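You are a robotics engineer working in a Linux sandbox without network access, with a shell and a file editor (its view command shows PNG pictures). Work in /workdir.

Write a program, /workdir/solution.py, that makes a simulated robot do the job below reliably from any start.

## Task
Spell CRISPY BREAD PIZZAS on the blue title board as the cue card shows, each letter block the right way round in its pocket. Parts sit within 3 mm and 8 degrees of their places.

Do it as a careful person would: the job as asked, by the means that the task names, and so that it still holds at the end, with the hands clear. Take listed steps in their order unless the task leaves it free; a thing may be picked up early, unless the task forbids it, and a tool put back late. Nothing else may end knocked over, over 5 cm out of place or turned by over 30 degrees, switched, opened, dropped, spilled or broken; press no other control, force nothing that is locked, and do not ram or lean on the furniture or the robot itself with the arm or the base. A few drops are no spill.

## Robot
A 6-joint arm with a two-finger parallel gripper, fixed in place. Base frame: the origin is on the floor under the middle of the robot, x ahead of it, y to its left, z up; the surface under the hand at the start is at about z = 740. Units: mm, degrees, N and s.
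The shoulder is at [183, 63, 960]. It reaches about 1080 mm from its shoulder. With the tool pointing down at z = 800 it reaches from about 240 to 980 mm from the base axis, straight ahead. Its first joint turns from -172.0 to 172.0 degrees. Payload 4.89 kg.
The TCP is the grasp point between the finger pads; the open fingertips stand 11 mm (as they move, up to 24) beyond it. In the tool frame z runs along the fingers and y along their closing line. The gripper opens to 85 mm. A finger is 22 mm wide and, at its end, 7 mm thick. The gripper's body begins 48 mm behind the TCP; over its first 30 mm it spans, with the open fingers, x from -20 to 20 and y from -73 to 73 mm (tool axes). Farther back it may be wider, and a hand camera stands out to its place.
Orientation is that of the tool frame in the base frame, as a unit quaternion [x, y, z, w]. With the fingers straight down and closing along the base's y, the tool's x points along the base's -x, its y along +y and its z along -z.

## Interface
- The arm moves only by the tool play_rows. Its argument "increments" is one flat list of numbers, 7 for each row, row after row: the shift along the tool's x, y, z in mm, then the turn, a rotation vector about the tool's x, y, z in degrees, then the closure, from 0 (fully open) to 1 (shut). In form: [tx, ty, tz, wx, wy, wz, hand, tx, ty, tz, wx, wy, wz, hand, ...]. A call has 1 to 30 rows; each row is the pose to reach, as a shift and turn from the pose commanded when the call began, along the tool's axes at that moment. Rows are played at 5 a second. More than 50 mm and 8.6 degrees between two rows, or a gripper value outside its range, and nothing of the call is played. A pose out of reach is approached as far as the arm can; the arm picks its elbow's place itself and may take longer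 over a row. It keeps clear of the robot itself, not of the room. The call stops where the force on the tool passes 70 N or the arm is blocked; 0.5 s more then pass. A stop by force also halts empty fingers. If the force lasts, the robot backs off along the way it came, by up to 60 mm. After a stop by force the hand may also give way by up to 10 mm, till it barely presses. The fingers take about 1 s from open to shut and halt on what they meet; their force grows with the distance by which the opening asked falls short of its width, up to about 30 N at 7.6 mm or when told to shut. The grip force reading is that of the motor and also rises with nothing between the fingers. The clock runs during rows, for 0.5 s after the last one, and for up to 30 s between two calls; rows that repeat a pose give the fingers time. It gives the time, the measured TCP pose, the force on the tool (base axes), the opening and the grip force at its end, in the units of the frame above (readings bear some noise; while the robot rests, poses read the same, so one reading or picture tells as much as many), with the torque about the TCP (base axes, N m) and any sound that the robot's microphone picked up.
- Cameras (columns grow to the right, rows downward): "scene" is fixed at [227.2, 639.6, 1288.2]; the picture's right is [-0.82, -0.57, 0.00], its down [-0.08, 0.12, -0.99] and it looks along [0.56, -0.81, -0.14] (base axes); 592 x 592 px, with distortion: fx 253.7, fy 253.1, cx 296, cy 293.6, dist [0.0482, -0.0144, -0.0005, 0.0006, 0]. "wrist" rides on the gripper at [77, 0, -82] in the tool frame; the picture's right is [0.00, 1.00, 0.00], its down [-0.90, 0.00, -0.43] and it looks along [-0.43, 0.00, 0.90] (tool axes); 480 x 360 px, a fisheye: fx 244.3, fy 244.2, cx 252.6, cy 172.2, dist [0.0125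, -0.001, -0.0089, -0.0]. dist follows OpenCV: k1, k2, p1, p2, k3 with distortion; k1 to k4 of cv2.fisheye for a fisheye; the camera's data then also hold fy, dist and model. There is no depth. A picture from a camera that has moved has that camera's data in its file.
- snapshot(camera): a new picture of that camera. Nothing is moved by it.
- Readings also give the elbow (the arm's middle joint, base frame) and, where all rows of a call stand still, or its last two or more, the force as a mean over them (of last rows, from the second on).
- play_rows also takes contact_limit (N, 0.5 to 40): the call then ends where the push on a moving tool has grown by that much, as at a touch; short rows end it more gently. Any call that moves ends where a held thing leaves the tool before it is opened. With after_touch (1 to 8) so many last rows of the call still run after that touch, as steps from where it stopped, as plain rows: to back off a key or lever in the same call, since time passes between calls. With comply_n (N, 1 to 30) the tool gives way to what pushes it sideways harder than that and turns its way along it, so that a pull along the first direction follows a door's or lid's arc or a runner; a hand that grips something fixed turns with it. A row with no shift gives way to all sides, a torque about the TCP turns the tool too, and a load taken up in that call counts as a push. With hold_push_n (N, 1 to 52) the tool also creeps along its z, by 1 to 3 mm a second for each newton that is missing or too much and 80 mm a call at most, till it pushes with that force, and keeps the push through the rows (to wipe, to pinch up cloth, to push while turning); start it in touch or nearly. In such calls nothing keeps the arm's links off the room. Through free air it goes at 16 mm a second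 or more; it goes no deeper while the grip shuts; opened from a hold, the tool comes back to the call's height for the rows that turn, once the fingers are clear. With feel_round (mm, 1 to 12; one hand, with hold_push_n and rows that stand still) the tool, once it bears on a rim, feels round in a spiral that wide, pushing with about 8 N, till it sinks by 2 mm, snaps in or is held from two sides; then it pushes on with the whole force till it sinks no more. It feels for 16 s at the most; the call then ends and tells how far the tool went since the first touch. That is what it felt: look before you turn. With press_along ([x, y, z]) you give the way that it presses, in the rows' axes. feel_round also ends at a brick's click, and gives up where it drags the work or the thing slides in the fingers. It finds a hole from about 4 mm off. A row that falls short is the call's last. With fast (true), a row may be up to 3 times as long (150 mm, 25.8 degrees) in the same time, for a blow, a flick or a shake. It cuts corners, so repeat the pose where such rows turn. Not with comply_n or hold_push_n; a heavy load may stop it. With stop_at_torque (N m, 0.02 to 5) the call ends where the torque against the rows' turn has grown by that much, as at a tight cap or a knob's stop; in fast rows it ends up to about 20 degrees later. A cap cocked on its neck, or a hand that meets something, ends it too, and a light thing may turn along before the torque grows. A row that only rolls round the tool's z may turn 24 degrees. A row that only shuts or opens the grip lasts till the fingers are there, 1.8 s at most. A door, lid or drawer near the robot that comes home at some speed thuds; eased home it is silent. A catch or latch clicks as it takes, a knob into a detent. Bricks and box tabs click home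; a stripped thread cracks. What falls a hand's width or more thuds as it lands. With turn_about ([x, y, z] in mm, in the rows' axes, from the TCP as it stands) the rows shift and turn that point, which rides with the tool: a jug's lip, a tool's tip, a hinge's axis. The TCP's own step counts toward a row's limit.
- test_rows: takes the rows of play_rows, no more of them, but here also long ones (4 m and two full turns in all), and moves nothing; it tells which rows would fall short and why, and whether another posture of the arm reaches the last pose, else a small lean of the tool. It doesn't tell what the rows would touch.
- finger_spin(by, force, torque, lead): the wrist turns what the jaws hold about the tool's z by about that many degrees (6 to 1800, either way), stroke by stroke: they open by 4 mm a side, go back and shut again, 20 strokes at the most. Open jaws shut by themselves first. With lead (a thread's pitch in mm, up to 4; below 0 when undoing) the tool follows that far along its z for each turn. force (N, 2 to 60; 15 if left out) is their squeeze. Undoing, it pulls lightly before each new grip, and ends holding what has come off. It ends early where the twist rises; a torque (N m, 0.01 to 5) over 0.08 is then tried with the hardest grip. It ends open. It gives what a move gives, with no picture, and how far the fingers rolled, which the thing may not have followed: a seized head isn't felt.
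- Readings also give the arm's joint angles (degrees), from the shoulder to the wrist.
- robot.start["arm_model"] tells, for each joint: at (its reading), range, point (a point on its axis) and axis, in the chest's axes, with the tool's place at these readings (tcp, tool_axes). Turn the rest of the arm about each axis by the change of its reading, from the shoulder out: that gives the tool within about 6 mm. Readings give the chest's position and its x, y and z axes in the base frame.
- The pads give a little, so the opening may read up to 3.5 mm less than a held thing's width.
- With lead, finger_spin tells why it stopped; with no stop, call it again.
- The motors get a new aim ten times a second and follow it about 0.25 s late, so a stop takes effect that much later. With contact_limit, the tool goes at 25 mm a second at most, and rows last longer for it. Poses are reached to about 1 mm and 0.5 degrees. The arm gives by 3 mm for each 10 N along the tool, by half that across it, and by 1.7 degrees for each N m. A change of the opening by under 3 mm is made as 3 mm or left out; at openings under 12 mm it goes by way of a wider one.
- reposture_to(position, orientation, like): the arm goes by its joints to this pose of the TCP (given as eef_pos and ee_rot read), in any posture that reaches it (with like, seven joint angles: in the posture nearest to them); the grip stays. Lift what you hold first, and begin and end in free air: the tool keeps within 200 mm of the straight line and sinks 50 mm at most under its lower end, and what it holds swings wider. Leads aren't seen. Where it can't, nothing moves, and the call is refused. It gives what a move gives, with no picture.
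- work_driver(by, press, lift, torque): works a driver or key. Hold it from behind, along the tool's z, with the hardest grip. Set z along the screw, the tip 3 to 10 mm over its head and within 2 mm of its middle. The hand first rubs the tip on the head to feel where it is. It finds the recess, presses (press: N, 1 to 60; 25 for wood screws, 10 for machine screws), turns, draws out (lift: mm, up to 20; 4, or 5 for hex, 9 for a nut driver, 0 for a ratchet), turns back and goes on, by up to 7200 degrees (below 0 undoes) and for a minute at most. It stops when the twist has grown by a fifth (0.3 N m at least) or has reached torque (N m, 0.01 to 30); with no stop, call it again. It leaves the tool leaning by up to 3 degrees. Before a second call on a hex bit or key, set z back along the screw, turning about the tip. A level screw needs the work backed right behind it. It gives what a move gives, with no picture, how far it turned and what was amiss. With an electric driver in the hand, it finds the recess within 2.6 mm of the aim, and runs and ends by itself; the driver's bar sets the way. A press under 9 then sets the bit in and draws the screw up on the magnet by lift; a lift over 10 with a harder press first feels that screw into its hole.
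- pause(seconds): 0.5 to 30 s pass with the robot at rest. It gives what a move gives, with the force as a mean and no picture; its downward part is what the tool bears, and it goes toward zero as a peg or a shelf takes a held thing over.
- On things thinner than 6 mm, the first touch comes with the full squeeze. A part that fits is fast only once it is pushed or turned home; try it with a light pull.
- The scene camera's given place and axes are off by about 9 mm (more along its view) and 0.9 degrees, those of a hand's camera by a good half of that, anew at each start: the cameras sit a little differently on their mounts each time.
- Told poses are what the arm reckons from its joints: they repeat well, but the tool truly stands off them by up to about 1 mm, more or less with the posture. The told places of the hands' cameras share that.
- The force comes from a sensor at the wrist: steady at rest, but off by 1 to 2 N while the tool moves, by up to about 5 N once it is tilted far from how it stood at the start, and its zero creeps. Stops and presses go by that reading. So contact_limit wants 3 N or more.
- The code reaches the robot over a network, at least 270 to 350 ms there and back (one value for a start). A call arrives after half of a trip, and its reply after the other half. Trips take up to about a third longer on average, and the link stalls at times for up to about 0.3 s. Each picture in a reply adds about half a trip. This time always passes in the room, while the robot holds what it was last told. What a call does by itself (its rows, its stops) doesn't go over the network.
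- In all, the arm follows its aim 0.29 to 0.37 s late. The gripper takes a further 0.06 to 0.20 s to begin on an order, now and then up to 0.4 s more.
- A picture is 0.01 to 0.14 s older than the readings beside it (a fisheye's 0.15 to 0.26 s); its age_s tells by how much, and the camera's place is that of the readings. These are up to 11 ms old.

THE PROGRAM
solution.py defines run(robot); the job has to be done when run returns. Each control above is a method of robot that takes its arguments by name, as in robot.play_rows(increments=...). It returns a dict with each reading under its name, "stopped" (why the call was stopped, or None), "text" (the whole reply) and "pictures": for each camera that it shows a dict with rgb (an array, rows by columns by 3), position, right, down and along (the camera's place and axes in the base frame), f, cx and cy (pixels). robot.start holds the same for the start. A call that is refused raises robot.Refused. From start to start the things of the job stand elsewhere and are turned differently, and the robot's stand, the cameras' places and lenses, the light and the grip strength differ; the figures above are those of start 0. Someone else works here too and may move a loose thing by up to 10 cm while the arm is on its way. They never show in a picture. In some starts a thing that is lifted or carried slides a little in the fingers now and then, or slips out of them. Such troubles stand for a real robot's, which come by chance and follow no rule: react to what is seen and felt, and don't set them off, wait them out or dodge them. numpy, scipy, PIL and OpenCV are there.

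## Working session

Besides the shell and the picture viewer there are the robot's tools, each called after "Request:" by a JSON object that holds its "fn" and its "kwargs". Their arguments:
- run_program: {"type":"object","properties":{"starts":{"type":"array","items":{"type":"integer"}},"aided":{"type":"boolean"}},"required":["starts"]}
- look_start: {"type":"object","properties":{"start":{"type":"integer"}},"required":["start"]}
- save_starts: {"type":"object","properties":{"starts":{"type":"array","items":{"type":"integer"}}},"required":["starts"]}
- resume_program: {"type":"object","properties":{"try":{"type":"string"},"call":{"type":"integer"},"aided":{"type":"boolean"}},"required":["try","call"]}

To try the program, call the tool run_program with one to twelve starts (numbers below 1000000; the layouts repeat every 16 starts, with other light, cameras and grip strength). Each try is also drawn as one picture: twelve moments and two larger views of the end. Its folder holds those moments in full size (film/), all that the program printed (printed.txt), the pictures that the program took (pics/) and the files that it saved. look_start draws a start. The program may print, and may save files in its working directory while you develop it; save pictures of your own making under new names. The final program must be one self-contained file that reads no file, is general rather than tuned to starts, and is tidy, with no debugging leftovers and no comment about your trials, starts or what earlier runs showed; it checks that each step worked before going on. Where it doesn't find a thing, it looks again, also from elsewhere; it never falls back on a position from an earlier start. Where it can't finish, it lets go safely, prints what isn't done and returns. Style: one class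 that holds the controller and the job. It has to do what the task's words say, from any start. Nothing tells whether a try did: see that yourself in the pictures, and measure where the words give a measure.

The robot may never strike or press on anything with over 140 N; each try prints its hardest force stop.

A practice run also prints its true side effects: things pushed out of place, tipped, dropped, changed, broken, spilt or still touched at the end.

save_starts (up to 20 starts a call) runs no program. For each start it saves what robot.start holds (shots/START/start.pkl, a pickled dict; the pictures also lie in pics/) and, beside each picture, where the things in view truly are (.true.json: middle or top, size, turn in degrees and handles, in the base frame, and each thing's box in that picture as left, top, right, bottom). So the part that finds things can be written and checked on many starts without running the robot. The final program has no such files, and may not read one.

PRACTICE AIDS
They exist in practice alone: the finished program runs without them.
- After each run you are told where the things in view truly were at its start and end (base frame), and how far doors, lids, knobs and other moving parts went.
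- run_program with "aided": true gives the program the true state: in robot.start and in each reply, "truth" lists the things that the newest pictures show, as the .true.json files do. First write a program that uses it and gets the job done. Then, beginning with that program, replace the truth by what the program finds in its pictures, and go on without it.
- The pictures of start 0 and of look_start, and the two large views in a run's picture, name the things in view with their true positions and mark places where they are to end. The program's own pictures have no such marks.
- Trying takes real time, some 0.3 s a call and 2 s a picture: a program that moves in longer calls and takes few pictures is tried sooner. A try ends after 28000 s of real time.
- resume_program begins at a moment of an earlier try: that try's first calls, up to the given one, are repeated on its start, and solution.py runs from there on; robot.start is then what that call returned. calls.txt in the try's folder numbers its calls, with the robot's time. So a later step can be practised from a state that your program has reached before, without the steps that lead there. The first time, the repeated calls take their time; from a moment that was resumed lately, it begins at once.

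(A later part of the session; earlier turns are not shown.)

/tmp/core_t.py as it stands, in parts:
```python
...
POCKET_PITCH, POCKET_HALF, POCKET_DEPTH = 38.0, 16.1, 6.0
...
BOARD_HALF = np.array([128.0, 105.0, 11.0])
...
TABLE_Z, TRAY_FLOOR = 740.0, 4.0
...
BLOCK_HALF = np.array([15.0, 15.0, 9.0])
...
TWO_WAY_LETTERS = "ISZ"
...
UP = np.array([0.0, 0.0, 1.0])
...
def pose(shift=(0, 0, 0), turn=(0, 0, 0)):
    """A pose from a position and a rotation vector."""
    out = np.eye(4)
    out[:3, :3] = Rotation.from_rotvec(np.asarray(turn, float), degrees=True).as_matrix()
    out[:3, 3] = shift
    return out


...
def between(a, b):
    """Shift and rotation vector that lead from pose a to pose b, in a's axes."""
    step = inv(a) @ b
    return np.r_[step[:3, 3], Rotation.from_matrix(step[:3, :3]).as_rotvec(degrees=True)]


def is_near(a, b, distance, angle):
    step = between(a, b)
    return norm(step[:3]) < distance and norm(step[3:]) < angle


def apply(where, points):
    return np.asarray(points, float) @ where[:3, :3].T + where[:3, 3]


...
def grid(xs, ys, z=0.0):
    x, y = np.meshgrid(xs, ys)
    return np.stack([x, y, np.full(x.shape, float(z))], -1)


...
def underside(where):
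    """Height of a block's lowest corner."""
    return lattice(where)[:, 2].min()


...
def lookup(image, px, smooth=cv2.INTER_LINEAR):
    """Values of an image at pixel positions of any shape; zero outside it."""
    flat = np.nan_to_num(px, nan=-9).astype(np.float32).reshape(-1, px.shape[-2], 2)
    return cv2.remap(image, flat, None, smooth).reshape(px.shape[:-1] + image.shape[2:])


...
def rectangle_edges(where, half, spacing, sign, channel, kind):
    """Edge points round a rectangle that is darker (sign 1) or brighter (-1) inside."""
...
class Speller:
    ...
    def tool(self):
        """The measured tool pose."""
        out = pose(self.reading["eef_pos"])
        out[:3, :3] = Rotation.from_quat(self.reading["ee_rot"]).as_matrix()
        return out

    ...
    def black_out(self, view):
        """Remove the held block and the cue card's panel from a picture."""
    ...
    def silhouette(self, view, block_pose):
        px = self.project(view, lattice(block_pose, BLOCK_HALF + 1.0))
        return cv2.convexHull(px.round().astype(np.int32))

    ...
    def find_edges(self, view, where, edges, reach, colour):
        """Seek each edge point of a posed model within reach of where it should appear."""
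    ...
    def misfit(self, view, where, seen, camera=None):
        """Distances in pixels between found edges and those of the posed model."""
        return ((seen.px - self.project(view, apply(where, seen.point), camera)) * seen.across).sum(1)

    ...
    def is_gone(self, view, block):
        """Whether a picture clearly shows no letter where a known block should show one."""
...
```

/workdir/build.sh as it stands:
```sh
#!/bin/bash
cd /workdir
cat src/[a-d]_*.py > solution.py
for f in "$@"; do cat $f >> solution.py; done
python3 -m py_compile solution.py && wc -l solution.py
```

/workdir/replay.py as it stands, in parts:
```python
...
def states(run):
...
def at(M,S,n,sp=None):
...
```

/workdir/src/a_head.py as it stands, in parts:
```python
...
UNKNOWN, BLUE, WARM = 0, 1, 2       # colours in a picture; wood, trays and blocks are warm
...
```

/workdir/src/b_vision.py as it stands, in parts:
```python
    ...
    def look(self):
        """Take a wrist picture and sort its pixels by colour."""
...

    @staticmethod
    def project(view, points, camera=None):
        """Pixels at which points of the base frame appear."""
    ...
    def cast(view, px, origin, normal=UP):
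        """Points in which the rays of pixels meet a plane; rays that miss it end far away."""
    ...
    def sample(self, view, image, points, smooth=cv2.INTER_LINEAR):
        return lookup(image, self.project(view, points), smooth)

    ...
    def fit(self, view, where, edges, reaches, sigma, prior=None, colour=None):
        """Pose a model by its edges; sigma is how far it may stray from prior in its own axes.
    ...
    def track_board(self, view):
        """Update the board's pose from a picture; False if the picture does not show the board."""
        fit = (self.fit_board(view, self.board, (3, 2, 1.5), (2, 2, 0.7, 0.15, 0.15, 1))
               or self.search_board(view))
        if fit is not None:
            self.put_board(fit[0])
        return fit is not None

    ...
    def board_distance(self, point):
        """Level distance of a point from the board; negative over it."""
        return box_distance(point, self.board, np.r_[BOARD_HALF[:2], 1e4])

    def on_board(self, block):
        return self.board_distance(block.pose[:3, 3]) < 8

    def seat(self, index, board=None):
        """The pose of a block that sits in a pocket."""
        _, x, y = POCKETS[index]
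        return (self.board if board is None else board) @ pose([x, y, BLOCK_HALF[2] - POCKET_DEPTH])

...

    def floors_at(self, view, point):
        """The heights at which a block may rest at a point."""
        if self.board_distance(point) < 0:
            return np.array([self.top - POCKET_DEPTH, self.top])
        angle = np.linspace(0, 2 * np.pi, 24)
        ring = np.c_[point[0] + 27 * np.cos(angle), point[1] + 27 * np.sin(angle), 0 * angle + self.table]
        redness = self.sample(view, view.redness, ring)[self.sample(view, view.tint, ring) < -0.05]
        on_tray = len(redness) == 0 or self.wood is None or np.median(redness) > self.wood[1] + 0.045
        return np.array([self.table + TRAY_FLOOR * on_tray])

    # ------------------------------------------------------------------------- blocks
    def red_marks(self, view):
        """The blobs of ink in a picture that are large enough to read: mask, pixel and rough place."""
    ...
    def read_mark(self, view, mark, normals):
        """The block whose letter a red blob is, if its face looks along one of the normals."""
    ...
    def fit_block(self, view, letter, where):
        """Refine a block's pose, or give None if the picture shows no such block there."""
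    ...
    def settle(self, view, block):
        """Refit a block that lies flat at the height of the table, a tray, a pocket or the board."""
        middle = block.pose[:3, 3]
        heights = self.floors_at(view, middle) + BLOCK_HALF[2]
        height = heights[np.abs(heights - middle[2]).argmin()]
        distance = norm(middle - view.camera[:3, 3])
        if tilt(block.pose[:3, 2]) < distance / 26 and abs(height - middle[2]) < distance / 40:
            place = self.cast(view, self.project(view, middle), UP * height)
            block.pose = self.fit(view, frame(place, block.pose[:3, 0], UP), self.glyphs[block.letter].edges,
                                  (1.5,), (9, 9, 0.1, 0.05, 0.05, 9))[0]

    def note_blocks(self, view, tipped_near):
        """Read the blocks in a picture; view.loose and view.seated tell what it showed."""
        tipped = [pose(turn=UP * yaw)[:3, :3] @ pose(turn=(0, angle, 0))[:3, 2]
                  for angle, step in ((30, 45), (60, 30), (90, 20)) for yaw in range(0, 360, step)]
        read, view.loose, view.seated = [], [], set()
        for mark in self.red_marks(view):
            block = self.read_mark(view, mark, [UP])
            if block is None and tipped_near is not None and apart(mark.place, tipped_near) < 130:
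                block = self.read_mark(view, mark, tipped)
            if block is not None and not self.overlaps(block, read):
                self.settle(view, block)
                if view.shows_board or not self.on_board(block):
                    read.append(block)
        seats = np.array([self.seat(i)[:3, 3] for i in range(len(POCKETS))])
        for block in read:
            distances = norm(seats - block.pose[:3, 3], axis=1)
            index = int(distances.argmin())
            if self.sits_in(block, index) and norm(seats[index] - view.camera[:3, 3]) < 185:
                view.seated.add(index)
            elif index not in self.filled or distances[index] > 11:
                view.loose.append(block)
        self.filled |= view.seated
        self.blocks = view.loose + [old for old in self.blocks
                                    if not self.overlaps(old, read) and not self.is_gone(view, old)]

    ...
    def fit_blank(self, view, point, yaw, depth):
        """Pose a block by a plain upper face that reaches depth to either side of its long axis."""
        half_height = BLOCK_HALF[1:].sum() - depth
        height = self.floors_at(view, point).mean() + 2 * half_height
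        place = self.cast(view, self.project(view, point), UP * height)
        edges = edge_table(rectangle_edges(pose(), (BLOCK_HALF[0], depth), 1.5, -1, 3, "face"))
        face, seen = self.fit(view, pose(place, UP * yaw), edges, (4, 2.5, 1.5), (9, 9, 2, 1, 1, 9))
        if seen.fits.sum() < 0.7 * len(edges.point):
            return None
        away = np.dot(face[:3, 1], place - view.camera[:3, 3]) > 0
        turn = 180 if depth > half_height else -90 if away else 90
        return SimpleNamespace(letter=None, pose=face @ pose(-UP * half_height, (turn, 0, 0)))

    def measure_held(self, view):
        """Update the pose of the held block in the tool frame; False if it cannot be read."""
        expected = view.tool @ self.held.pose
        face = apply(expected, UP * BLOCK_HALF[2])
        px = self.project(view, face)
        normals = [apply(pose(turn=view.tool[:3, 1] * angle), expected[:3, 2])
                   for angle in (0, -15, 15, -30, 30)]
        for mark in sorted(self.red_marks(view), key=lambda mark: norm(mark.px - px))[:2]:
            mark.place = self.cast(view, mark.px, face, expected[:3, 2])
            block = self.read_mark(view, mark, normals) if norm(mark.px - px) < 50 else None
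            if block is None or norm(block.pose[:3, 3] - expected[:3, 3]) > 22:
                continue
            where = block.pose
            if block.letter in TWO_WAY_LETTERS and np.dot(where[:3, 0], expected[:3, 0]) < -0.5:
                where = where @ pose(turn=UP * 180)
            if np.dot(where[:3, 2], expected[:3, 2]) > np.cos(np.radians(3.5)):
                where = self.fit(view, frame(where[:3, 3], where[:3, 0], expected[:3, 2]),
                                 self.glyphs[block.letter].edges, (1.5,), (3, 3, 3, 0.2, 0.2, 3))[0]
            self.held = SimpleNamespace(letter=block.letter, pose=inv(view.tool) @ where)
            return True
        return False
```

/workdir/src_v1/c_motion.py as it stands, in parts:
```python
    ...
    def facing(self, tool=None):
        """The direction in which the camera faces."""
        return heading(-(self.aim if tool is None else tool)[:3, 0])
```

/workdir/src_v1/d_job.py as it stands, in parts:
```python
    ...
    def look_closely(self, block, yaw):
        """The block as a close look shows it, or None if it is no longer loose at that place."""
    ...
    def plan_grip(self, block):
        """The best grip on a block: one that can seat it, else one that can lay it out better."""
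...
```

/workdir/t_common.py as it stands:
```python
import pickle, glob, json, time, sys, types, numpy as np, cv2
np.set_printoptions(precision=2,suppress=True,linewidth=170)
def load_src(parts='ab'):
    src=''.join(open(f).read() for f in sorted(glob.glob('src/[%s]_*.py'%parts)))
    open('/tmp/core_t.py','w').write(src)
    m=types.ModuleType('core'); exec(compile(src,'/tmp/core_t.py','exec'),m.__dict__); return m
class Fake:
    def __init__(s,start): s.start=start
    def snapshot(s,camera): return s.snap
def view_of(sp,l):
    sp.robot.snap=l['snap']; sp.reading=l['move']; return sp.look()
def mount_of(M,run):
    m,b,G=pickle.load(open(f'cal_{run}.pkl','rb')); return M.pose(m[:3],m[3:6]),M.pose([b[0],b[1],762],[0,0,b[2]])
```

```bash
cd /workdir && python3 - <<'EOF'
import re
def sub(path, old, new):
    s=open(path).read(); assert s.count(old)==1,(path,old[:60],s.count(old)); open(path,'w').write(s.replace(old,new))
V='src/b_vision.py'
s=open(V).read()
i=s.index('    def measure_held(self, view):')
s=s[:i]+'''    def read_held(self, view, expected):
        """Readings of the block in the fingers, each with how far from expected it may lie."""
        if self.held.letter:
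            yield self.fit_block(view, self.held.letter, expected), (3.0, 8.0)
        face = apply(expected, UP * BLOCK_HALF[2])
        px = self.project(view, face)
        normals = [apply(pose(turn=view.tool[:3, 1] * angle), expected[:3, 2])
                   for angle in (0, -15, 15, -30, 30)]
        for mark in sorted(self.red_marks(view), key=lambda mark: norm(mark.px - px))[:2]:
            if norm(mark.px - px) < 50:
                mark.place = self.cast(view, mark.px, face, expected[:3, 2])
                yield self.read_mark(view, mark, normals), (22.0, 181.0)

    def measure_held(self, view):
        """Update the pose of the held block in the tool frame; False if it cannot be read."""
        expected = view.tool @ self.held.pose
        for block, limits in self.read_held(view, expected):
            if block is None:
                continue
            where = block.pose
            if block.letter in TWO_WAY_LETTERS and np.dot(where[:3, 0], expected[:3, 0]) < -0.5:
                where = where @ pose(turn=UP * 180)
            if not is_near(expected, where, *limits):
                continue
            # Tilt and depth are known better from the grip than from a picture, unless they changed.
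            edges, shift = self.glyphs[block.letter].edges, between(expected, where)
            if np.hypot(*shift[3:5]) < 4.5:
                level = expected @ pose([*shift[:2], 0], UP * shift[5])
                where = self.fit(view, level @ pose(UP * shift[2]), edges, (1.5,), (3, 3, 3, 0.02, 0.02, 3))[0]
                if abs(between(expected, where)[2]) < 1.5:
                    where = self.fit(view, level, edges, (2, 1.5), (3, 3, 0.02, 0.02, 0.02, 3))[0]
            self.held = SimpleNamespace(letter=block.letter, pose=inv(view.tool) @ where)
            return True
        return False

'''
open(V,'w').write(s)
sub(V,'''    def floors_at(self, view, point):
        """The heights at which a block may rest at a point."""
        if self.board_distance(point) < 0:
            return np.array([self.top - POCKET_DEPTH, self.top])
        angle = np.linspace(0, 2 * np.pi, 24)
        ring = np.c_[point[0] + 27 * np.cos(angle), point[1] + 27 * np.sin(angle), 0 * angle + self.table]
        redness = self.sample(view, view.redness, ring)[self.sample(view, view.tint, ring) < -0.05]
        on_tray = len(redness) == 0 or self.wood is None or np.median(redness) > self.wood[1] + 0.045
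        return np.array([self.table + TRAY_FLOOR * on_tray])
''','''    def floors_at(self, point):
        """The heights at which a block may rest at a point."""
        if self.board_distance(point) < 0:
            return np.array([self.top - POCKET_DEPTH, self.top])
        return np.array([self.table, self.table + TRAY_FLOOR])
''')
sub(V,'self.floors_at(view, middle)','self.floors_at(middle)')
sub(V,'self.floors_at(view, point)','self.floors_at(point)')
sub(V,'''                if view.shows_board or not self.on_board(block):
                    read.append(block)''','''                if not self.on_board(block) or view.shows_board and not self.is_sunk(block):
                    read.append(block)''')
sub(V,'''    @staticmethod
    def overlaps(block, others):''','''    def is_sunk(self, block):
        """Whether a reading puts a block where none can be, below the floor it stands over."""
        return underside(block.pose) < self.floors_at(block.pose[:3, 3]).min() - 4

    @staticmethod
    def overlaps(block, others):''')
EOF
cat > t9.py <<'EOF'
from t_common import *
import replay
M=load_src('abcd'); sp=None
for run in sys.argv[1:] or ['007_start0','007_start4','007_start1','007_start15']:
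    S=replay.states(run); R=[]; out=[]
    for n in S:
        st=S[n]['state']
        if not st['held'] or S[n-1]['state']['held']: continue
        sp=replay.at(M,S,n,sp); v=sp.look(); before=sp.held.pose.copy(); ok=sp.measure_held(v)
        d=M.between(before,sp.held.pose)*np.where(before[1,1]<0,[-1,-1,1,-1,-1,1],1)
        R.append(d)
        if not ok or abs(d[2])>.1 or abs(d[4])>.1 or abs(d[0])>1.5: print('   ',n,sp.held.letter,ok,d)
    R=np.array(R); print(run,len(R),np.median(R,0),R.std(0))
EOF
python3 t9.py
```

```text
    18 R True [ 2.05 -0.73  0.    0.    0.   -0.73]
007_start0 18 [-0.09 -0.62  0.    0.    0.   -0.22] [0.71 0.46 0.   0.   0.   0.35]
    59 P True [-0.06 -0.08 -3.83  0.    0.   -0.34]
007_start4 20 [ 0.09  0.1   0.    0.    0.   -0.35] [0.63 0.19 0.84 0.   0.   0.26]
    28 I True [ 1.74 -0.13 -3.46  0.    0.   -0.01]
    74 I True [-8.43  0.01 11.07 -2.01 17.81 -0.23]
007_start1 19 [ 0.17  0.01  0.   -0.    0.   -0.22] [2.04 0.15 2.63 0.45 3.98 0.26]
    28 S True [0.2  0.43 1.66 0.   0.   0.83]
    59 I True [ 1.27 -0.31 -2.05 -0.    0.    0.09]
007_start15 18 [ 0.19 -0.36  0.    0.    0.   -0.22] [0.5  0.33 0.62 0.   0.   0.41]
```

```bash
cd /workdir && cat > t10.py <<'EOF'
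from t_common import *
import replay
run=sys.argv[1]; S=replay.states(run)
for n in range(int(sys.argv[2]),int(sys.argv[3])):
    st=S[n]['state']; print(n,st['reading']['eef_pos'],st['held'] and st['held'].letter,' '.join('%s(%d,%d)'%(b.letter,*b.pose[:2,3]) for b in sorted(st['blocks'],key=lambda b:b.letter) if b.pose[1,3]>-100))
EOF
python3 t10.py 007_start15 11 22; cat runs/007_start15/printed.txt | head -20
```

```text
11 [846.7, 96.2, 891.9] None 
12 [850.7, 97.0, 824.0] None B(787,66) C(850,96) D(849,36) E(975,92) I(914,126) K(977,153) P(852,157) R(789,130) T(973,32) Z(912,62)
13 [931.7, -78.7, 818.1] C B(787,66) D(848,36) E(976,92) I(914,127) K(978,153) P(852,157) R(789,131) Z(912,62)
14 [931.9, -78.1, 822.2] None B(787,66) C(932,-79) D(848,36) E(976,92) I(914,127) K(978,153) P(852,157) R(789,131) Z(911,66)
15 [789.4, 131.0, 821.6] None B(787,66) D(848,36) E(976,92) I(914,127) K(978,153) P(852,157) R(789,131) Z(911,66)
16 [933.7, -116.9, 816.5] R B(787,66) E(976,92) I(915,126) K(978,153) P(852,157) Z(913,62)
17 [933.6, -117.8, 821.9] None B(787,66) E(976,92) I(915,126) K(978,153) P(852,157) Z(913,62)
18 [699.6, -177.1, 1100.6] None B(787,66) E(976,92) I(915,126) K(978,153) P(852,157) Z(913,62)
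19 [699.6, -177.1, 1100.6] None B(787,66) E(976,92) I(915,126) K(978,153) P(852,157) Z(913,62)
20 [848.4, 101.7, 890.9] None B(787,66) E(976,92) I(915,126) K(978,153) P(852,157) Z(913,62)
21 [914.7, 127.2, 823.6] None B(787,66) D(848,36) E(975,92) I(914,127) K(977,153) P(852,157) T(973,32) Z(912,62)
The title is laid.
```

```bash
cd /workdir && cat > t11.py <<'EOF'
from t_common import *
import replay
M=load_src('abcd'); sp=None; ims=[]
S=replay.states('007_start15')
for n,L in ((12,'T'),(15,'D')):
    sp=replay.at(M,S,n,sp); v=sp.look(); sp.black_out(v)
    im=np.clip(v.rgb[...,::-1],0,255).astype(np.uint8).copy()
    for b in sp.blocks:
        g=sp.is_gone(v,b)
        if b.pose[1,3]>-100:
            cv2.polylines(im,[sp.silhouette(v,b.pose)],True,(0,0,255) if g else (0,255,0),1)
            if g:
                side=np.linspace(-13,13,14); px=sp.project(v,M.apply(b.pose,M.grid(side,side,9)))
                print(n,b.letter,M.lookup(v.redness,px).max(),M.lookup(v.tint,px).mean())
    ims.append(cv2.resize(im,None,fx=1.6,fy=1.6))
cv2.imwrite('m.png',np.hstack(ims))
EOF
python3 t11.py
```

```text
12 T 0.028616568 -0.07972609
15 D 0.028957434 -0.09084847
```

View /workdir/m.png

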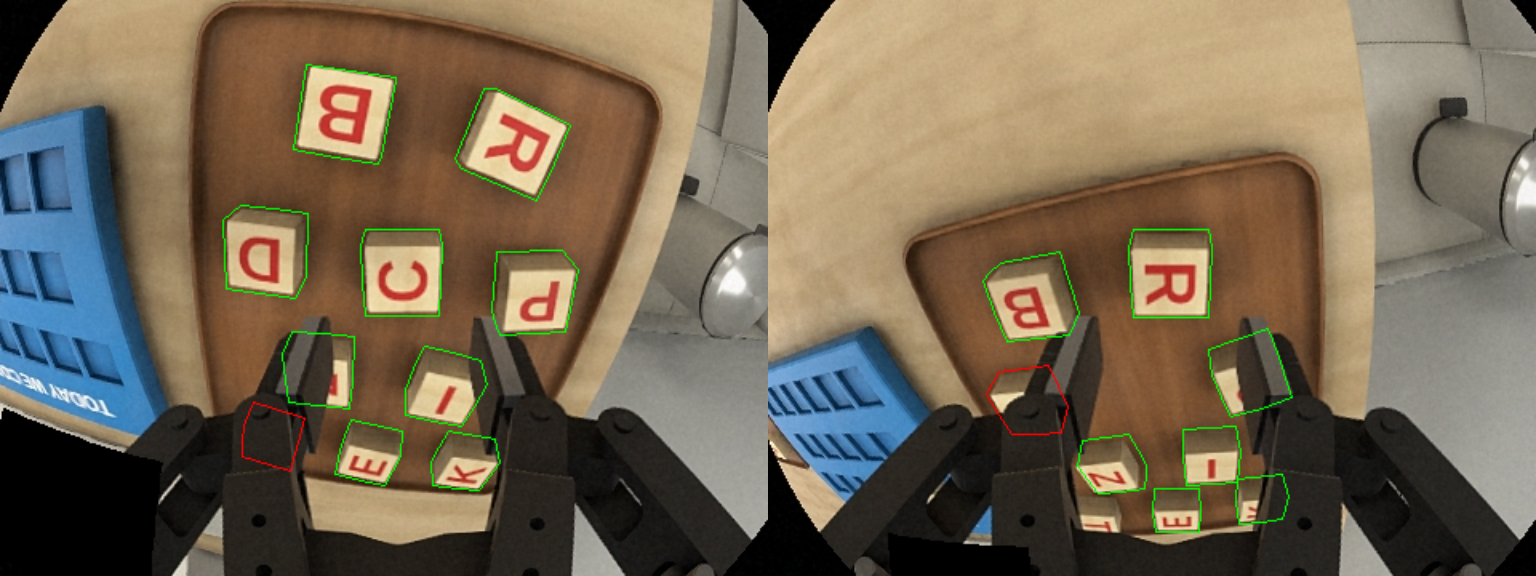

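```bash
cd /workdir && cat > ed.py <<'EOF'
def sub(path, old, new):
    path={'a':'src/a_head.py','b':'src/b_vision.py','c':'src/c_motion.py','d':'src/d_job.py'}.get(path,path)
    s=open(path).read(); assert s.count(old)==1,(path,old[:60],s.count(old)); open(path,'w').write(s.replace(old,new))
EOF
python3 - <<'EOF'
from ed import sub
sub('b','''        colour = np.select([tint > 0.2, tint < -0.05], [BLUE, WARM], UNKNOWN).astype(np.uint8)
''','''        warm = (tint < -0.05) & (red > 0.3 * np.percentile(rgb.max(2), 90))
        colour = np.select([tint > 0.2, warm], [BLUE, WARM], UNKNOWN).astype(np.uint8)
''')
sub('a','NUDGES = [(0, 0), (0, 0), (1.2, 0), (-1.2, 0), (0, 1.2), (0, -1.2)]',
 'NUDGES = [(0, 0), (-1.3, 0), (1.3, 0), (0, 0), (0, 1.2), (0, -1.2), (-2.5, 0), (2.5, 0)]')
sub('a','''        self.failed_grips = []          # tool poses at which a grip came to nothing
''','''        self.failed_grips = []          # tool poses at which a grip came to nothing
        self.boxed_in = []              # blocks for which a close look showed no grip
''')
sub('d','''        block = self.look_closely(block, self.facing(plan.tool))
        plan = self.plan_grip(block) if block is not None else None
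        if plan is None:
            return
''','''        block = self.look_closely(block, self.facing(plan.tool) if plan else 0)
        if block is None:
            return
        plan = self.plan_grip(block)
        if plan is None:
            self.boxed_in.append(block)
            return
''')
sub('d','''            plan = self.plan_grip(block)
            if plan is not None:
                return block, plan
        return None, None
''','''            plan = self.plan_grip(block)
            if plan is not None or not self.overlaps(block, self.boxed_in):
                return block, plan
        return None, None
''')
sub('d','given_up, self.failed_grips, self.blocks = 0, [], []','given_up, self.failed_grips, self.boxed_in, self.blocks = 0, [], [], []')
EOF
python3 t11.py; cat > t12.py <<'EOF'
from t_common import *
import replay
M=load_src('abcd'); sp=None; ims=[]
S=replay.states('007_start15')
for n in (76,79,9,78):
    sp=replay.at(M,S,n,sp); v=sp.look()
    if sp.held: sp.measure_held(v)
    sp.black_out(v)
    colour=v.colour.copy()
    for where in [b.pose for b in sp.blocks]+[sp.seat(i) for i in sp.filled]: cv2.fillConvexPoly(colour,sp.silhouette(v,where),0)
    W,seen=sp.fit(v,sp.board,sp.board_edges,(3,2,1.5),(2,2,.7,.15,.15,1),colour=colour)
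    print(n,sp.board_distance(v.tool[:3,3]),seen.fits.sum(),len(seen.px),len(seen.sought),M.between(sp.board,W),sp.track_board(v))
    im=cv2.resize(np.clip(v.rgb[...,::-1],0,255).astype(np.uint8),None,fx=1.6,fy=1.6)
    for p,f in zip(seen.px,seen.fits): cv2.circle(im,tuple(np.int32(p*1.6)),2,(0,255,0) if f else (0,0,255),-1)
    ims.append(im)
cv2.imwrite('m.png',np.vstack([np.hstack(ims[:2]),np.hstack(ims[2:])]))
EOF
python3 t12.py
```

```text
76 -33.006248487715894 54 56 56 [-0.72 -0.42  0.   -0.01  0.05  0.06] True
79 -32.02752537082441 54 57 57 [-0.57 -0.15  0.01  0.    0.05  0.13] True
9 93.20038737802648 426 442 442 [ 0.54  0.42 -0.32 -0.11  0.    0.03] True
78 -32.45646052713124 43 46 48 [-0.47  0.52 -0.17 -0.    0.02 -0.21] True
```

View /workdir/m.png

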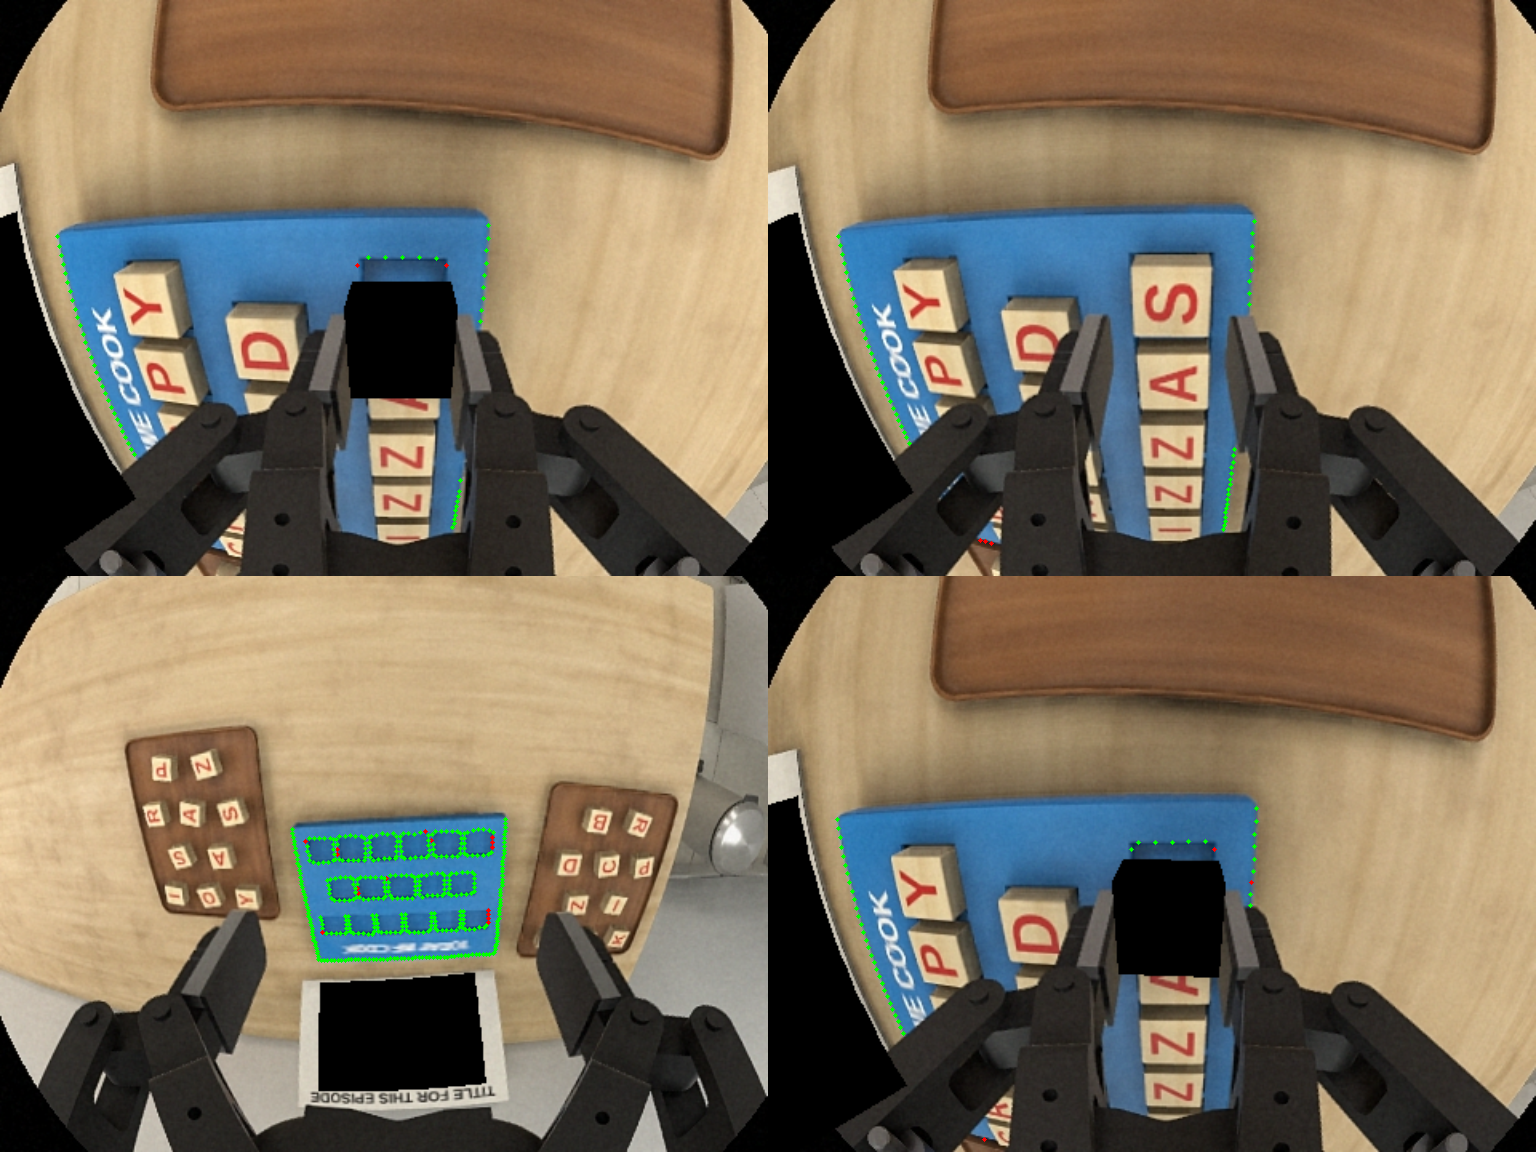

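```bash
cd /workdir && python3 - <<'EOF'
from ed import sub
sub('a','''    rows = list(rectangle_edges(pose(), BOARD_HALF - 0.3, 5.0, 1, 0, "border"))
''','''    rows = list(rectangle_edges(pose(), BOARD_HALF - 0.3, 5.0, 1, 0, "border"))
    rows += rectangle_edges(pose(-2 * UP * BOARD_HALF[2]), BOARD_HALF, 10.0, 1, 0, "foot")
''')
sub('b','''            [edges.kind == kind for kind in ("rim", "border", "face", "side")],''','''            [edges.kind == kind for kind in ("rim", "border", "foot", "face", "side")],''')
sub('b','''             (dark == BLUE) & (bright == WARM) & (inward < -0.05 * facing),
''','''             (dark == BLUE) & (bright == WARM) & (inward < -0.05 * facing),
             (dark == BLUE) & (bright == WARM) & (inward > 0.05 * facing),
''')
EOF
cat > t13.py <<'EOF'
from t_common import *
import replay
M=load_src('abcd'); sp=None
for run in sys.argv[1:] or ['007_start0','007_start4','007_start1','007_start15']:
    S=replay.states(run); R=[]
    for n in S:
        st=S[n]['state']
        if not st['held'] or S[n-1]['state']['held']: continue
        sp=replay.at(M,S,n,sp); v=sp.look(); sp.measure_held(v); sp.black_out(v)
        E=sp.board_edges; keep=E.kind!='foot'; E2=M.SimpleNamespace(**{k:x[keep] for k,x in vars(E).items()})
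        colour=v.colour.copy()
        for where in [b.pose for b in sp.blocks]+[sp.seat(i) for i in sp.filled]: cv2.fillConvexPoly(colour,sp.silhouette(v,where),0)
        W,seen=sp.fit(v,sp.board,E2,(3,2,1.5),(2,2,.7,.15,.15,1),colour=colour)
        s2=sp.find_edges(v,W,E,2,colour); e=sp.misfit(v,W,s2)/s2.scale; f=s2.kind=='foot'
        W3,s3=sp.fit(v,sp.board,E,(3,2,1.5),(2,2,.7,.15,.15,1),colour=colour)
        if f.sum()>3: R.append([f.sum(),(s2.sought=='foot').sum(),np.median(e[f]),e[f].std(),*M.between(W,W3)[:3]])
    R=np.array(R); print(run,len(R),np.median(R,0),R.std(0))
EOF
python3 t13.py
```

```text
007_start0 4 [12.   13.   -1.15  0.23 -0.16 -0.02 -0.02] [3.2  2.86 0.78 0.02 0.1  0.06 0.01]
007_start4 3 [12.   13.   -1.32  0.27 -0.29 -0.11  0.01] [2.16 3.3  0.4  0.07 0.39 0.07 0.01]
007_start1 4 [14.5  18.5  -1.21  0.23 -0.39 -0.04 -0.03] [4.92 5.12 0.31 0.05 0.67 0.04 0.04]
007_start15 3 [11.   11.   -1.09  0.33 -0.12 -0.06 -0.02] [2.94 6.24 0.41 0.02 0.34 0.05 0.  ]
```

```bash
cd /workdir && python3 - <<'EOF'
from ed import sub
sub('a','''    rows += rectangle_edges(pose(-2 * UP * BOARD_HALF[2]), BOARD_HALF, 10.0, 1, 0, "foot")
''','')
sub('b','''("rim", "border", "foot", "face", "side")''','''("rim", "border", "face", "side")''')
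sub('b','''             (dark == BLUE) & (bright == WARM) & (inward > 0.05 * facing),
''','')
EOF
./build.sh dev_tail.py
```

```text
1417 solution.py
```

Request:
{"fn": "run_program", "kwargs": {"starts": [18,19,22,25,27,29,30,24]}}

```text
start 18: the program ran to its end; ended at 501 s after 254 calls; force stops 0; side effects: none; picture: runs/008_start18/film.png
truly, at the start (base frame, mm): blue title board middle [671.0, -118.0, 751.0], turned 165.0 degrees; letter c block middle [694.0, 150.0, 753.0], turned -169.0 degrees; letter r block middle [651.0, -474.0, 753.0], turned 165.0 degrees; letter i block middle [756.0, 183.0, 753.0], turned -97.0 degrees; letter s block middle [692.0, -361.0, 753.0], turned 171.0 degrees; letter p block middle [602.0, -427.0, 753.0], turned -118.0 degrees; letter y block middle [808.0, -403.0, 753.0], turned 159.0 degrees; letter b block middle [633.0, 118.0, 753.0], turned -92.0 degrees; letter r block middle [632.0, 182.0, 753.0], turned -10.0 degrees; letter e block middle [818.0, 152.0, 753.0], turned 172.0 degrees; letter a block middle [741.0, -408.0, 753.0], turned -105.0 degrees; letter d block middle [695.0, 90.0, 753.0], turned -88.0 degrees; letter p block middle [694.0, 210.0, 753.0], turned -78.0 degrees; letter i block middle [768.0, -516.0, 753.0], turned -26.0 degrees; letter z block middle [624.0, -366.0, 753.0], turned 171.0 degrees; letter z block middle [757.0, 119.0, 753.0], turned 5.0 degrees
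truly, at the end (base frame, mm): blue title board middle [670.0, -118.0, 751.0], turned 165.0 degrees; letter c block middle [751.0, -180.0, 765.0], turned 166.0 degrees; letter r block middle [715.0, -171.0, 765.0], turned 166.0 degrees; letter i block middle [744.0, -63.0, 765.0], turned 166.0 degrees; letter s block middle [641.0, -151.0, 765.0], turned 165.0 degrees; letter p block middle [604.0, -141.0, 765.0], turned 166.0 degrees; letter y block middle [567.0, -131.0, 765.0], turned 165.0 degrees; letter b block middle [747.0, -121.0, 765.0], turned 165.0 degrees; letter r block middle [710.0, -112.0, 765.0], turned 166.0 degrees; letter e block middle [673.0, -102.0, 765.0], turned 165.0 degrees; letter a block middle [637.0, -92.0, 765.0], turned 165.0 degrees; letter d block middle [600.0, -82.0, 765.0], turned 165.0 degrees; letter p block middle [780.0, -73.0, 765.0], turned 165.0 degrees; letter i block middle [677.0, -161.0, 765.0], turned 165.0 degrees; letter z block middle [670.0, -43.0, 765.0], turned 165.0 degrees; letter z block middle [707.0, -52.0, 765.0], turned 165.0 degrees
The title is laid.

start 19: the program ran to its end; ended at 546 s after 255 calls; force stops 0; side effects: none; picture: runs/008_start19/film.png
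truly, at the start (base frame, mm): blue title board middle [686.0, -57.0, 751.0], turned 176.0 degrees; letter c block middle [698.0, 192.0, 753.0], turned -169.0 degrees; letter r block middle [673.0, -410.0, 753.0], turned -146.0 degrees; letter i block middle [759.0, 224.0, 753.0], turned -97.0 degrees; letter s block middle [614.0, -306.0, 753.0], turned -140.0 degrees; letter p block middle [605.0, -417.0, 753.0], turned -68.0 degrees; letter y block middle [722.0, -245.0, 753.0], turned -152.0 degrees; letter b block middle [636.0, 159.0, 753.0], turned -92.0 degrees; letter r block middle [635.0, 223.0, 753.0], turned -11.0 degrees; letter e block middle [822.0, 193.0, 753.0], turned 172.0 degrees; letter a block middle [682.0, -300.0, 753.0], turned -56.0 degrees; letter d block middle [698.0, 132.0, 753.0], turned -88.0 degrees; letter p block middle [697.0, 252.0, 753.0], turned -78.0 degrees; letter i block middle [781.0, -349.0, 753.0], turned 23.0 degrees; letter z block middle [574.0, -361.0, 753.0], turned -140.0 degrees; letter z block middle [760.0, 160.0, 753.0], turned 5.0 degrees
truly, at the end (base frame, mm): blue title board middle [686.0, -57.0, 751.0], turned 176.0 degrees; letter c block middle [777.0, -103.0, 765.0], turned 176.0 degrees; letter r block middle [740.0, -101.0, 765.0], turned 176.0 degrees; letter i block middle [748.0, 11.0, 765.0], turned 176.0 degrees; letter s block middle [664.0, -96.0, 765.0], turned 176.0 degrees; letter p block middle [626.0, -92.0, 765.0], turned 176.0 degrees; letter y block middle [588.0, -90.0, 765.0], turned 176.0 degrees; letter b block middle [762.0, -47.0, 765.0], turned 176.0 degrees; letter r block middle [725.0, -44.0, 765.0], turned 176.0 degrees; letter e block middle [687.0, -40.0, 765.0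], turned 176.0 degrees; letter a block middle [649.0, -38.0, 765.0], turned 176.0 degrees; letter d block middle [611.0, -35.0, 765.0], turned 176.0 degrees; letter p block middle [786.0, 8.0, 765.0], turned 176.0 degrees; letter i block middle [702.0, -98.0, 765.0], turned 176.0 degrees; letter z block middle [672.0, 17.0, 765.0], turned 176.0 degrees; letter z block middle [710.0, 14.0, 765.0], turned 176.0 degrees
The title is laid.

start 22: the program ran to its end; ended at 615 s after 307 calls; force stops 0; side effects: none; picture: runs/008_start22/film.png
truly, at the start (base frame, mm): blue title board middle [770.0, -79.0, 751.0], turned -96.0 degrees; letter c block middle [739.0, 198.0, 753.0], turned -176.0 degrees; letter r block middle [776.0, -433.0, 753.0], turned -180.0 degrees; letter i block middle [804.0, 224.0, 753.0], turned -103.0 degrees; letter s block middle [784.0, -313.0, 753.0], turned -173.0 degrees; letter p block middle [716.0, -401.0, 753.0], turned -102.0 degrees; letter y block middle [908.0, -322.0, 753.0], turned 175.0 degrees; letter b block middle [674.0, 173.0, 753.0], turned -98.0 degrees; letter r block middle [680.0, 237.0, 753.0], turned -17.0 degrees; letter e block middle [862.0, 186.0, 753.0], turned 166.0 degrees; letter a block middle [844.0, -346.0, 753.0], turned -89.0 degrees; letter d block middle [733.0, 139.0, 753.0], turned -95.0 degrees; letter p block middle [745.0, 258.0, 753.0], turned -85.0 degrees; letter i block middle [900.0, -441.0, 753.0], turned -11.0 degrees; letter z block middle [720.0, -337.0, 753.0], turned -173.0 degrees; letter z block middle [797.0, 160.0, 753.0], turned -1.0 degrees
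truly, at the end (base frame, mm): blue title board middle [770.0, -79.0, 751.0], turned -96.0 degrees; letter c block middle [819.0, 11.0, 765.0], turned -96.0 degrees; letter r block middle [757.0, -40.0, 765.0], turned -96.0 degrees; letter i block middle [812.0, -65.0, 765.0], turned -96.0 degrees; letter s block middle [807.0, -102.0, 765.0], turned -96.0 degrees; letter p block middle [803.0, -140.0, 765.0], turned -96.0 degrees; letter y block middle [799.0, -178.0, 765.0], turned -96.0 degrees; letter b block middle [762.0, -2.0, 765.0], turned -96.0 degrees; letter r block middle [816.0, -27.0, 765.0], turned -95.0 degrees; letter e block middle [754.0, -77.0, 765.0], turned -96.0 degrees; letter a block middle [749.0, -115.0, 765.0], turned -96.0 degrees; letter d block middle [746.0, -153.0, 765.0], turned -96.0 degrees; letter p block middle [708.0, 23.0, 765.0], turned -96.0 degrees; letter i block middle [704.0, -14.0, 765.0], turned -96.0 degrees; letter z block middle [696.0, -91.0, 765.0], turned -96.0 degrees; letter z block middle [700.0, -52.0, 765.0], turned -96.0 degrees
The title is laid.

start 25: the program ran to its end; ended at 652 s after 322 calls; force stops 0; side effects: none; picture: runs/008_start25/film.png
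truly, at the start (base frame, mm): blue title board middle [774.0, -226.0, 751.0], turned -95.0 degrees; letter c block middle [692.0, 62.0, 753.0], turned -170.0 degrees; letter r block middle [740.0, -589.0, 753.0], turned 178.0 degrees; letter i block middle [754.0, 94.0, 753.0], turned -98.0 degrees; letter s block middle [753.0, -470.0, 753.0], turned -175.0 degrees; letter p block middle [682.0, -555.0, 753.0], turned -104.0 degrees; letter y block middle [876.0, -483.0, 753.0], turned 173.0 degrees; letter b block middle [629.0, 30.0, 753.0], turned -93.0 degrees; letter r block middle [630.0, 94.0, 753.0], turned -11.0 degrees; letter e block middle [816.0, 61.0, 753.0], turned 171.0 degrees; letter a block middle [812.0, -504.0, 753.0], turned -91.0 degrees; letter d block middle [691.0, 2.0, 753.0], turned -89.0 degrees; letter p block middle [692.0, 122.0, 753.0], turned -79.0 degrees; letter i block middle [864.0, -602.0, 753.0], turned -13.0 degrees; letter z block middle [688.0, -491.0, 753.0], turned -176.0 degrees; letter z block middle [753.0, 30.0, 753.0], turned 4.0 degrees
truly, at the end (base frame, mm): blue title board middle [774.0, -226.0, 751.0], turned -95.0 degrees; letter c block middle [822.0, -135.0, 765.0], turned -95.0 degrees; letter r block middle [761.0, -187.0, 765.0], turned -94.0 degrees; letter i block middle [816.0, -210.0, 765.0], turned -94.0 degrees; letter s block middle [813.0, -249.0, 765.0], turned -96.0 degrees; letter p block middle [809.0, -286.0, 765.0], turned -95.0 degrees; letter y block middle [806.0, -324.0, 765.0], turned -95.0 degrees; letter b block middle [764.0, -149.0, 765.0], turned -95.0 degrees; letter r block middle [819.0, -172.0, 765.0], turned -95.0 degrees; letter e block middle [758.0, -225.0,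 765.0], turned -95.0 degrees; letter a block middle [755.0, -263.0, 765.0], turned -95.0 degrees; letter d block middle [752.0, -300.0, 765.0], turned -94.0 degrees; letter p block middle [711.0, -124.0, 765.0], turned -95.0 degrees; letter i block middle [707.0, -163.0, 765.0], turned -95.0 degrees; letter z block middle [701.0, -238.0, 765.0], turned -95.0 degrees; letter z block middle [704.0, -200.0, 765.0], turned -95.0 degrees
The title is laid.

start 27: the program ran to its end; ended at 644 s after 294 calls; force stops 0; side effects: none; picture: runs/008_start27/film.png
truly, at the start (base frame, mm): blue title board middle [804.0, -114.0, 751.0], turned 4.0 degrees; letter c block middle [754.0, 127.0, 753.0], turned -169.0 degrees; letter r block middle [757.0, -431.0, 753.0], turned 176.0 degrees; letter i block middle [815.0, 160.0, 753.0], turned -97.0 degrees; letter s block middle [775.0, -313.0, 753.0], turned -178.0 degrees; letter p block middle [700.0, -395.0, 753.0], turned -106.0 degrees; letter y block middle [898.0, -331.0, 753.0], turned 170.0 degrees; letter b block middle [692.0, 94.0, 753.0], turned -91.0 degrees; letter r block middle [691.0, 158.0, 753.0], turned -10.0 degrees; letter e block middle [878.0, 130.0, 753.0], turned 172.0 degrees; letter a block middle [832.0, -349.0, 753.0], turned -94.0 degrees; letter d block middle [755.0, 67.0, 753.0], turned -88.0 degrees; letter p block middle [753.0, 187.0, 753.0], turned -78.0 degrees; letter i block middle [880.0, -449.0, 753.0], turned -15.0 degrees; letter z block middle [709.0, -331.0, 753.0], turned -178.0 degrees; letter z block middle [816.0, 96.0, 753.0], turned 6.0 degrees
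truly, at the end (base frame, mm): blue title board middle [804.0, -114.0, 751.0], turned 4.0 degrees; letter c block middle [707.0, -81.0, 765.0], turned 4.0 degrees; letter r block middle [767.0, -132.0, 765.0], turned 4.0 degrees; letter i block middle [782.0, -76.0, 765.0], turned 4.0 degrees; letter s block middle [821.0, -73.0, 765.0], turned 3.0 degrees; letter p block middle [714.0, -192.0, 765.0], turned 4.0 degrees; letter y block middle [896.0, -68.0, 765.0], turned 3.0 degrees; letter b block middle [729.0, -135.0, 765.0], turned 4.0 degrees; letter r block middle [744.0, -79.0, 765.0], turned 4.0 degrees; letter e block middle [805.0, -131.0, 765.0], turned 4.0 degrees; letter a block middle [843.0, -128.0, 765.0], turned 4.0 degrees; letter d block middle [881.0, -126.0, 765.0], turned 4.0 degrees; letter p block middle [858.0, -70.0, 765.0], turned 4.0 degrees; letter i block middle [751.0, -190.0, 765.0], turned 4.0 degrees; letter z block middle [790.0, -188.0, 765.0], turned 4.0 degrees; letter z block middle [828.0, -185.0, 765.0], turned 4.0 degrees
Setback: a block slipped out of the fingers
The title is laid.

start 29: the program ran to its end; ended at 583 s after 294 calls; force stops 0; side effects: none; picture: runs/008_start29/film.png
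truly, at the start (base frame, mm): blue title board middle [665.0, -230.0, 751.0], turned -85.0 degrees; letter c block middle [652.0, 43.0, 753.0], turned -163.0 degrees; letter r block middle [701.0, -578.0, 753.0], turned -171.0 degrees; letter i block middle [710.0, 83.0, 753.0], turned -90.0 degrees; letter s block middle [692.0, -458.0, 753.0], turned -165.0 degrees; letter p block middle [637.0, -555.0, 753.0], turned -94.0 degrees; letter y block middle [816.0, -449.0, 753.0], turned -177.0 degrees; letter b block middle [595.0, 4.0, 753.0], turned -85.0 degrees; letter r block middle [587.0, 67.0, 753.0], turned -4.0 degrees; letter e block middle [775.0, 59.0, 753.0], turned 178.0 degrees; letter a block middle [756.0, -481.0, 753.0], turned -81.0 degrees; letter d block middle [660.0, -16.0, 753.0], turned -82.0 degrees; letter p block middle [645.0, 103.0, 753.0], turned -72.0 degrees; letter i block middle [825.0, -568.0, 753.0], turned -2.0 degrees; letter z block middle [632.0, -491.0, 753.0], turned -165.0 degrees; letter z block middle [718.0, 19.0, 753.0], turned 12.0 degrees
truly, at the end (base frame, mm): blue title board middle [665.0, -230.0, 751.0], turned -85.0 degrees; letter c block middle [697.0, -132.0, 765.0], turned -85.0 degrees; letter r block middle [646.0, -194.0, 765.0], turned -85.0 degrees; letter i block middle [703.0, -208.0, 765.0], turned -85.0 degrees; letter s block middle [707.0, -245.0, 765.0], turned -85.0 degrees; letter p block middle [710.0, -283.0, 765.0], turned -84.0 degrees; letter y block middle [714.0, -320.0, 765.0], turned -84.0 degrees; letter b block middle [642.0, -156.0, 765.0], turned -84.0 degrees; letter r block middle [700.0, -169.0, 765.0], turned -85.0 degrees; letter e block middle [650.0, -232.0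, 765.0], turned -85.0 degrees; letter a block middle [654.0, -270.0, 765.0], turned -85.0 degrees; letter d block middle [657.0, -306.0, 765.0], turned -85.0 degrees; letter p block middle [585.0, -142.0, 765.0], turned -85.0 degrees; letter i block middle [588.0, -179.0, 765.0], turned -84.0 degrees; letter z block middle [596.0, -256.0, 765.0], turned -84.0 degrees; letter z block middle [592.0, -217.0, 765.0], turned -84.0 degrees
The title is laid.

start 30: the program ran to its end; ended at 553 s after 279 calls; force stops 0; side effects: none; picture: runs/008_start30/film.png
truly, at the start (base frame, mm): blue title board middle [759.0, -182.0, 751.0], turned -87.0 degrees; letter c block middle [741.0, 89.0, 753.0], turned -175.0 degrees; letter r block middle [787.0, -515.0, 753.0], turned 178.0 degrees; letter i block middle [806.0, 115.0, 753.0], turned -103.0 degrees; letter s block middle [800.0, -396.0, 753.0], turned -176.0 degrees; letter p block middle [728.0, -480.0, 753.0], turned -104.0 degrees; letter y block middle [924.0, -410.0, 753.0], turned 172.0 degrees; letter b block middle [676.0, 63.0, 753.0], turned -98.0 degrees; letter r block middle [682.0, 127.0, 753.0], turned -16.0 degrees; letter e block middle [864.0, 78.0, 753.0], turned 166.0 degrees; letter a block middle [859.0, -430.0, 753.0], turned -92.0 degrees; letter d block middle [735.0, 30.0, 753.0], turned -94.0 degrees; letter p block middle [747.0, 149.0, 753.0], turned -84.0 degrees; letter i block middle [910.0, -529.0, 753.0], turned -13.0 degrees; letter z block middle [736.0, -416.0, 753.0], turned -176.0 degrees; letter z block middle [800.0, 52.0, 753.0], turned -1.0 degrees
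truly, at the end (base frame, mm): blue title board middle [759.0, -182.0, 751.0], turned -87.0 degrees; letter c block middle [794.0, -85.0, 765.0], turned -87.0 degrees; letter r block middle [742.0, -145.0, 765.0], turned -86.0 degrees; letter i block middle [798.0, -161.0, 765.0], turned -87.0 degrees; letter s block middle [800.0, -199.0, 765.0], turned -87.0 degrees; letter p block middle [802.0, -237.0, 765.0], turned -87.0 degrees; letter y block middle [805.0, -275.0, 765.0], turned -87.0 degrees; letter b block middle [739.0, -107.0, 765.0], turned -88.0 degrees; letter r block middle [797.0, -123.0, 765.0], turned -87.0 degrees; letter e block middle [743.0, -183.0, 765.0], turned -86.0 degrees; letter a block middle [746.0, -221.0, 765.0], turned -86.0 degrees; letter d block middle [748.0, -259.0, 765.0], turned -87.0 degrees; letter p block middle [682.0, -92.0, 765.0], turned -86.0 degrees; letter i block middle [684.0, -129.0, 765.0], turned -87.0 degrees; letter z block middle [688.0, -206.0, 765.0], turned -86.0 degrees; letter z block middle [686.0, -167.0, 765.0], turned -87.0 degrees
The title is laid.

start 24: the program ran to its end; ended at 6172 s after 3720 calls; force stops 0; side effects: none; picture: runs/008_start24/film.png
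truly, at the start (base frame, mm): blue title board middle [855.0, -128.0, 751.0], turned -92.0 degrees; letter c block middle [756.0, 144.0, 753.0], turned -177.0 degrees; letter r block middle [716.0, -455.0, 753.0], turned -171.0 degrees; letter i block middle [821.0, 169.0, 753.0], turned -104.0 degrees; letter s block middle [706.0, -335.0, 753.0], turned -165.0 degrees; letter p block middle [652.0, -432.0, 753.0], turned -93.0 degrees; letter y block middle [830.0, -325.0, 753.0], turned -176.0 degrees; letter b block middle [691.0, 119.0, 753.0], turned -99.0 degrees; letter r block middle [698.0, 183.0, 753.0], turned -18.0 degrees; letter e block middle [879.0, 130.0, 753.0], turned 165.0 degrees; letter a block middle [770.0, -358.0, 753.0], turned -80.0 degrees; letter d block middle [749.0, 84.0, 753.0], turned -96.0 degrees; letter p block middle [763.0, 204.0, 753.0], turned -86.0 degrees; letter i block middle [840.0, -444.0, 753.0], turned -2.0 degrees; letter z block middle [647.0, -368.0, 753.0], turned -165.0 degrees; letter z block middle [814.0, 105.0, 753.0], turned -2.0 degrees
truly, at the end (base frame, mm): blue title board middle [827.0, -115.0, 751.0], turned -93.0 degrees; letter c block middle [871.0, -22.0, 765.0], turned -93.0 degrees; letter r block middle [813.0, -77.0, 765.0], turned -93.0 degrees; letter i block middle [868.0, -99.0, 765.0], turned -93.0 degrees; letter s block middle [866.0, -137.0, 765.0], turned -93.0 degrees; letter p block middle [760.0, -18.0, 765.0], turned -93.0 degrees; letter y block middle [863.0, -213.0, 765.0], turned -92.0 degrees; letter b block middle [815.0, -39.0, 765.0], turned -92.0 degrees; letter r block middle [870.0, -61.0, 765.0], turned -92.0 degrees; letter e block middle [811.0, -115.0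, 765.0], turned -92.0 degrees; letter a block middle [809.0, -153.0, 765.0], turned -92.0 degrees; letter d block middle [808.0, -190.0, 765.0], turned -93.0 degrees; letter p block middle [865.0, -175.0, 765.0], turned -93.0 degrees; letter i block middle [758.0, -55.0, 765.0], turned -92.0 degrees; letter z block middle [755.0, -131.0, 765.0], turned -92.0 degrees; letter z block middle [756.0, -93.0, 765.0], turned -93.0 degrees
Setback: a block slipped out of the fingers
Not done: S (pocket 17)
```

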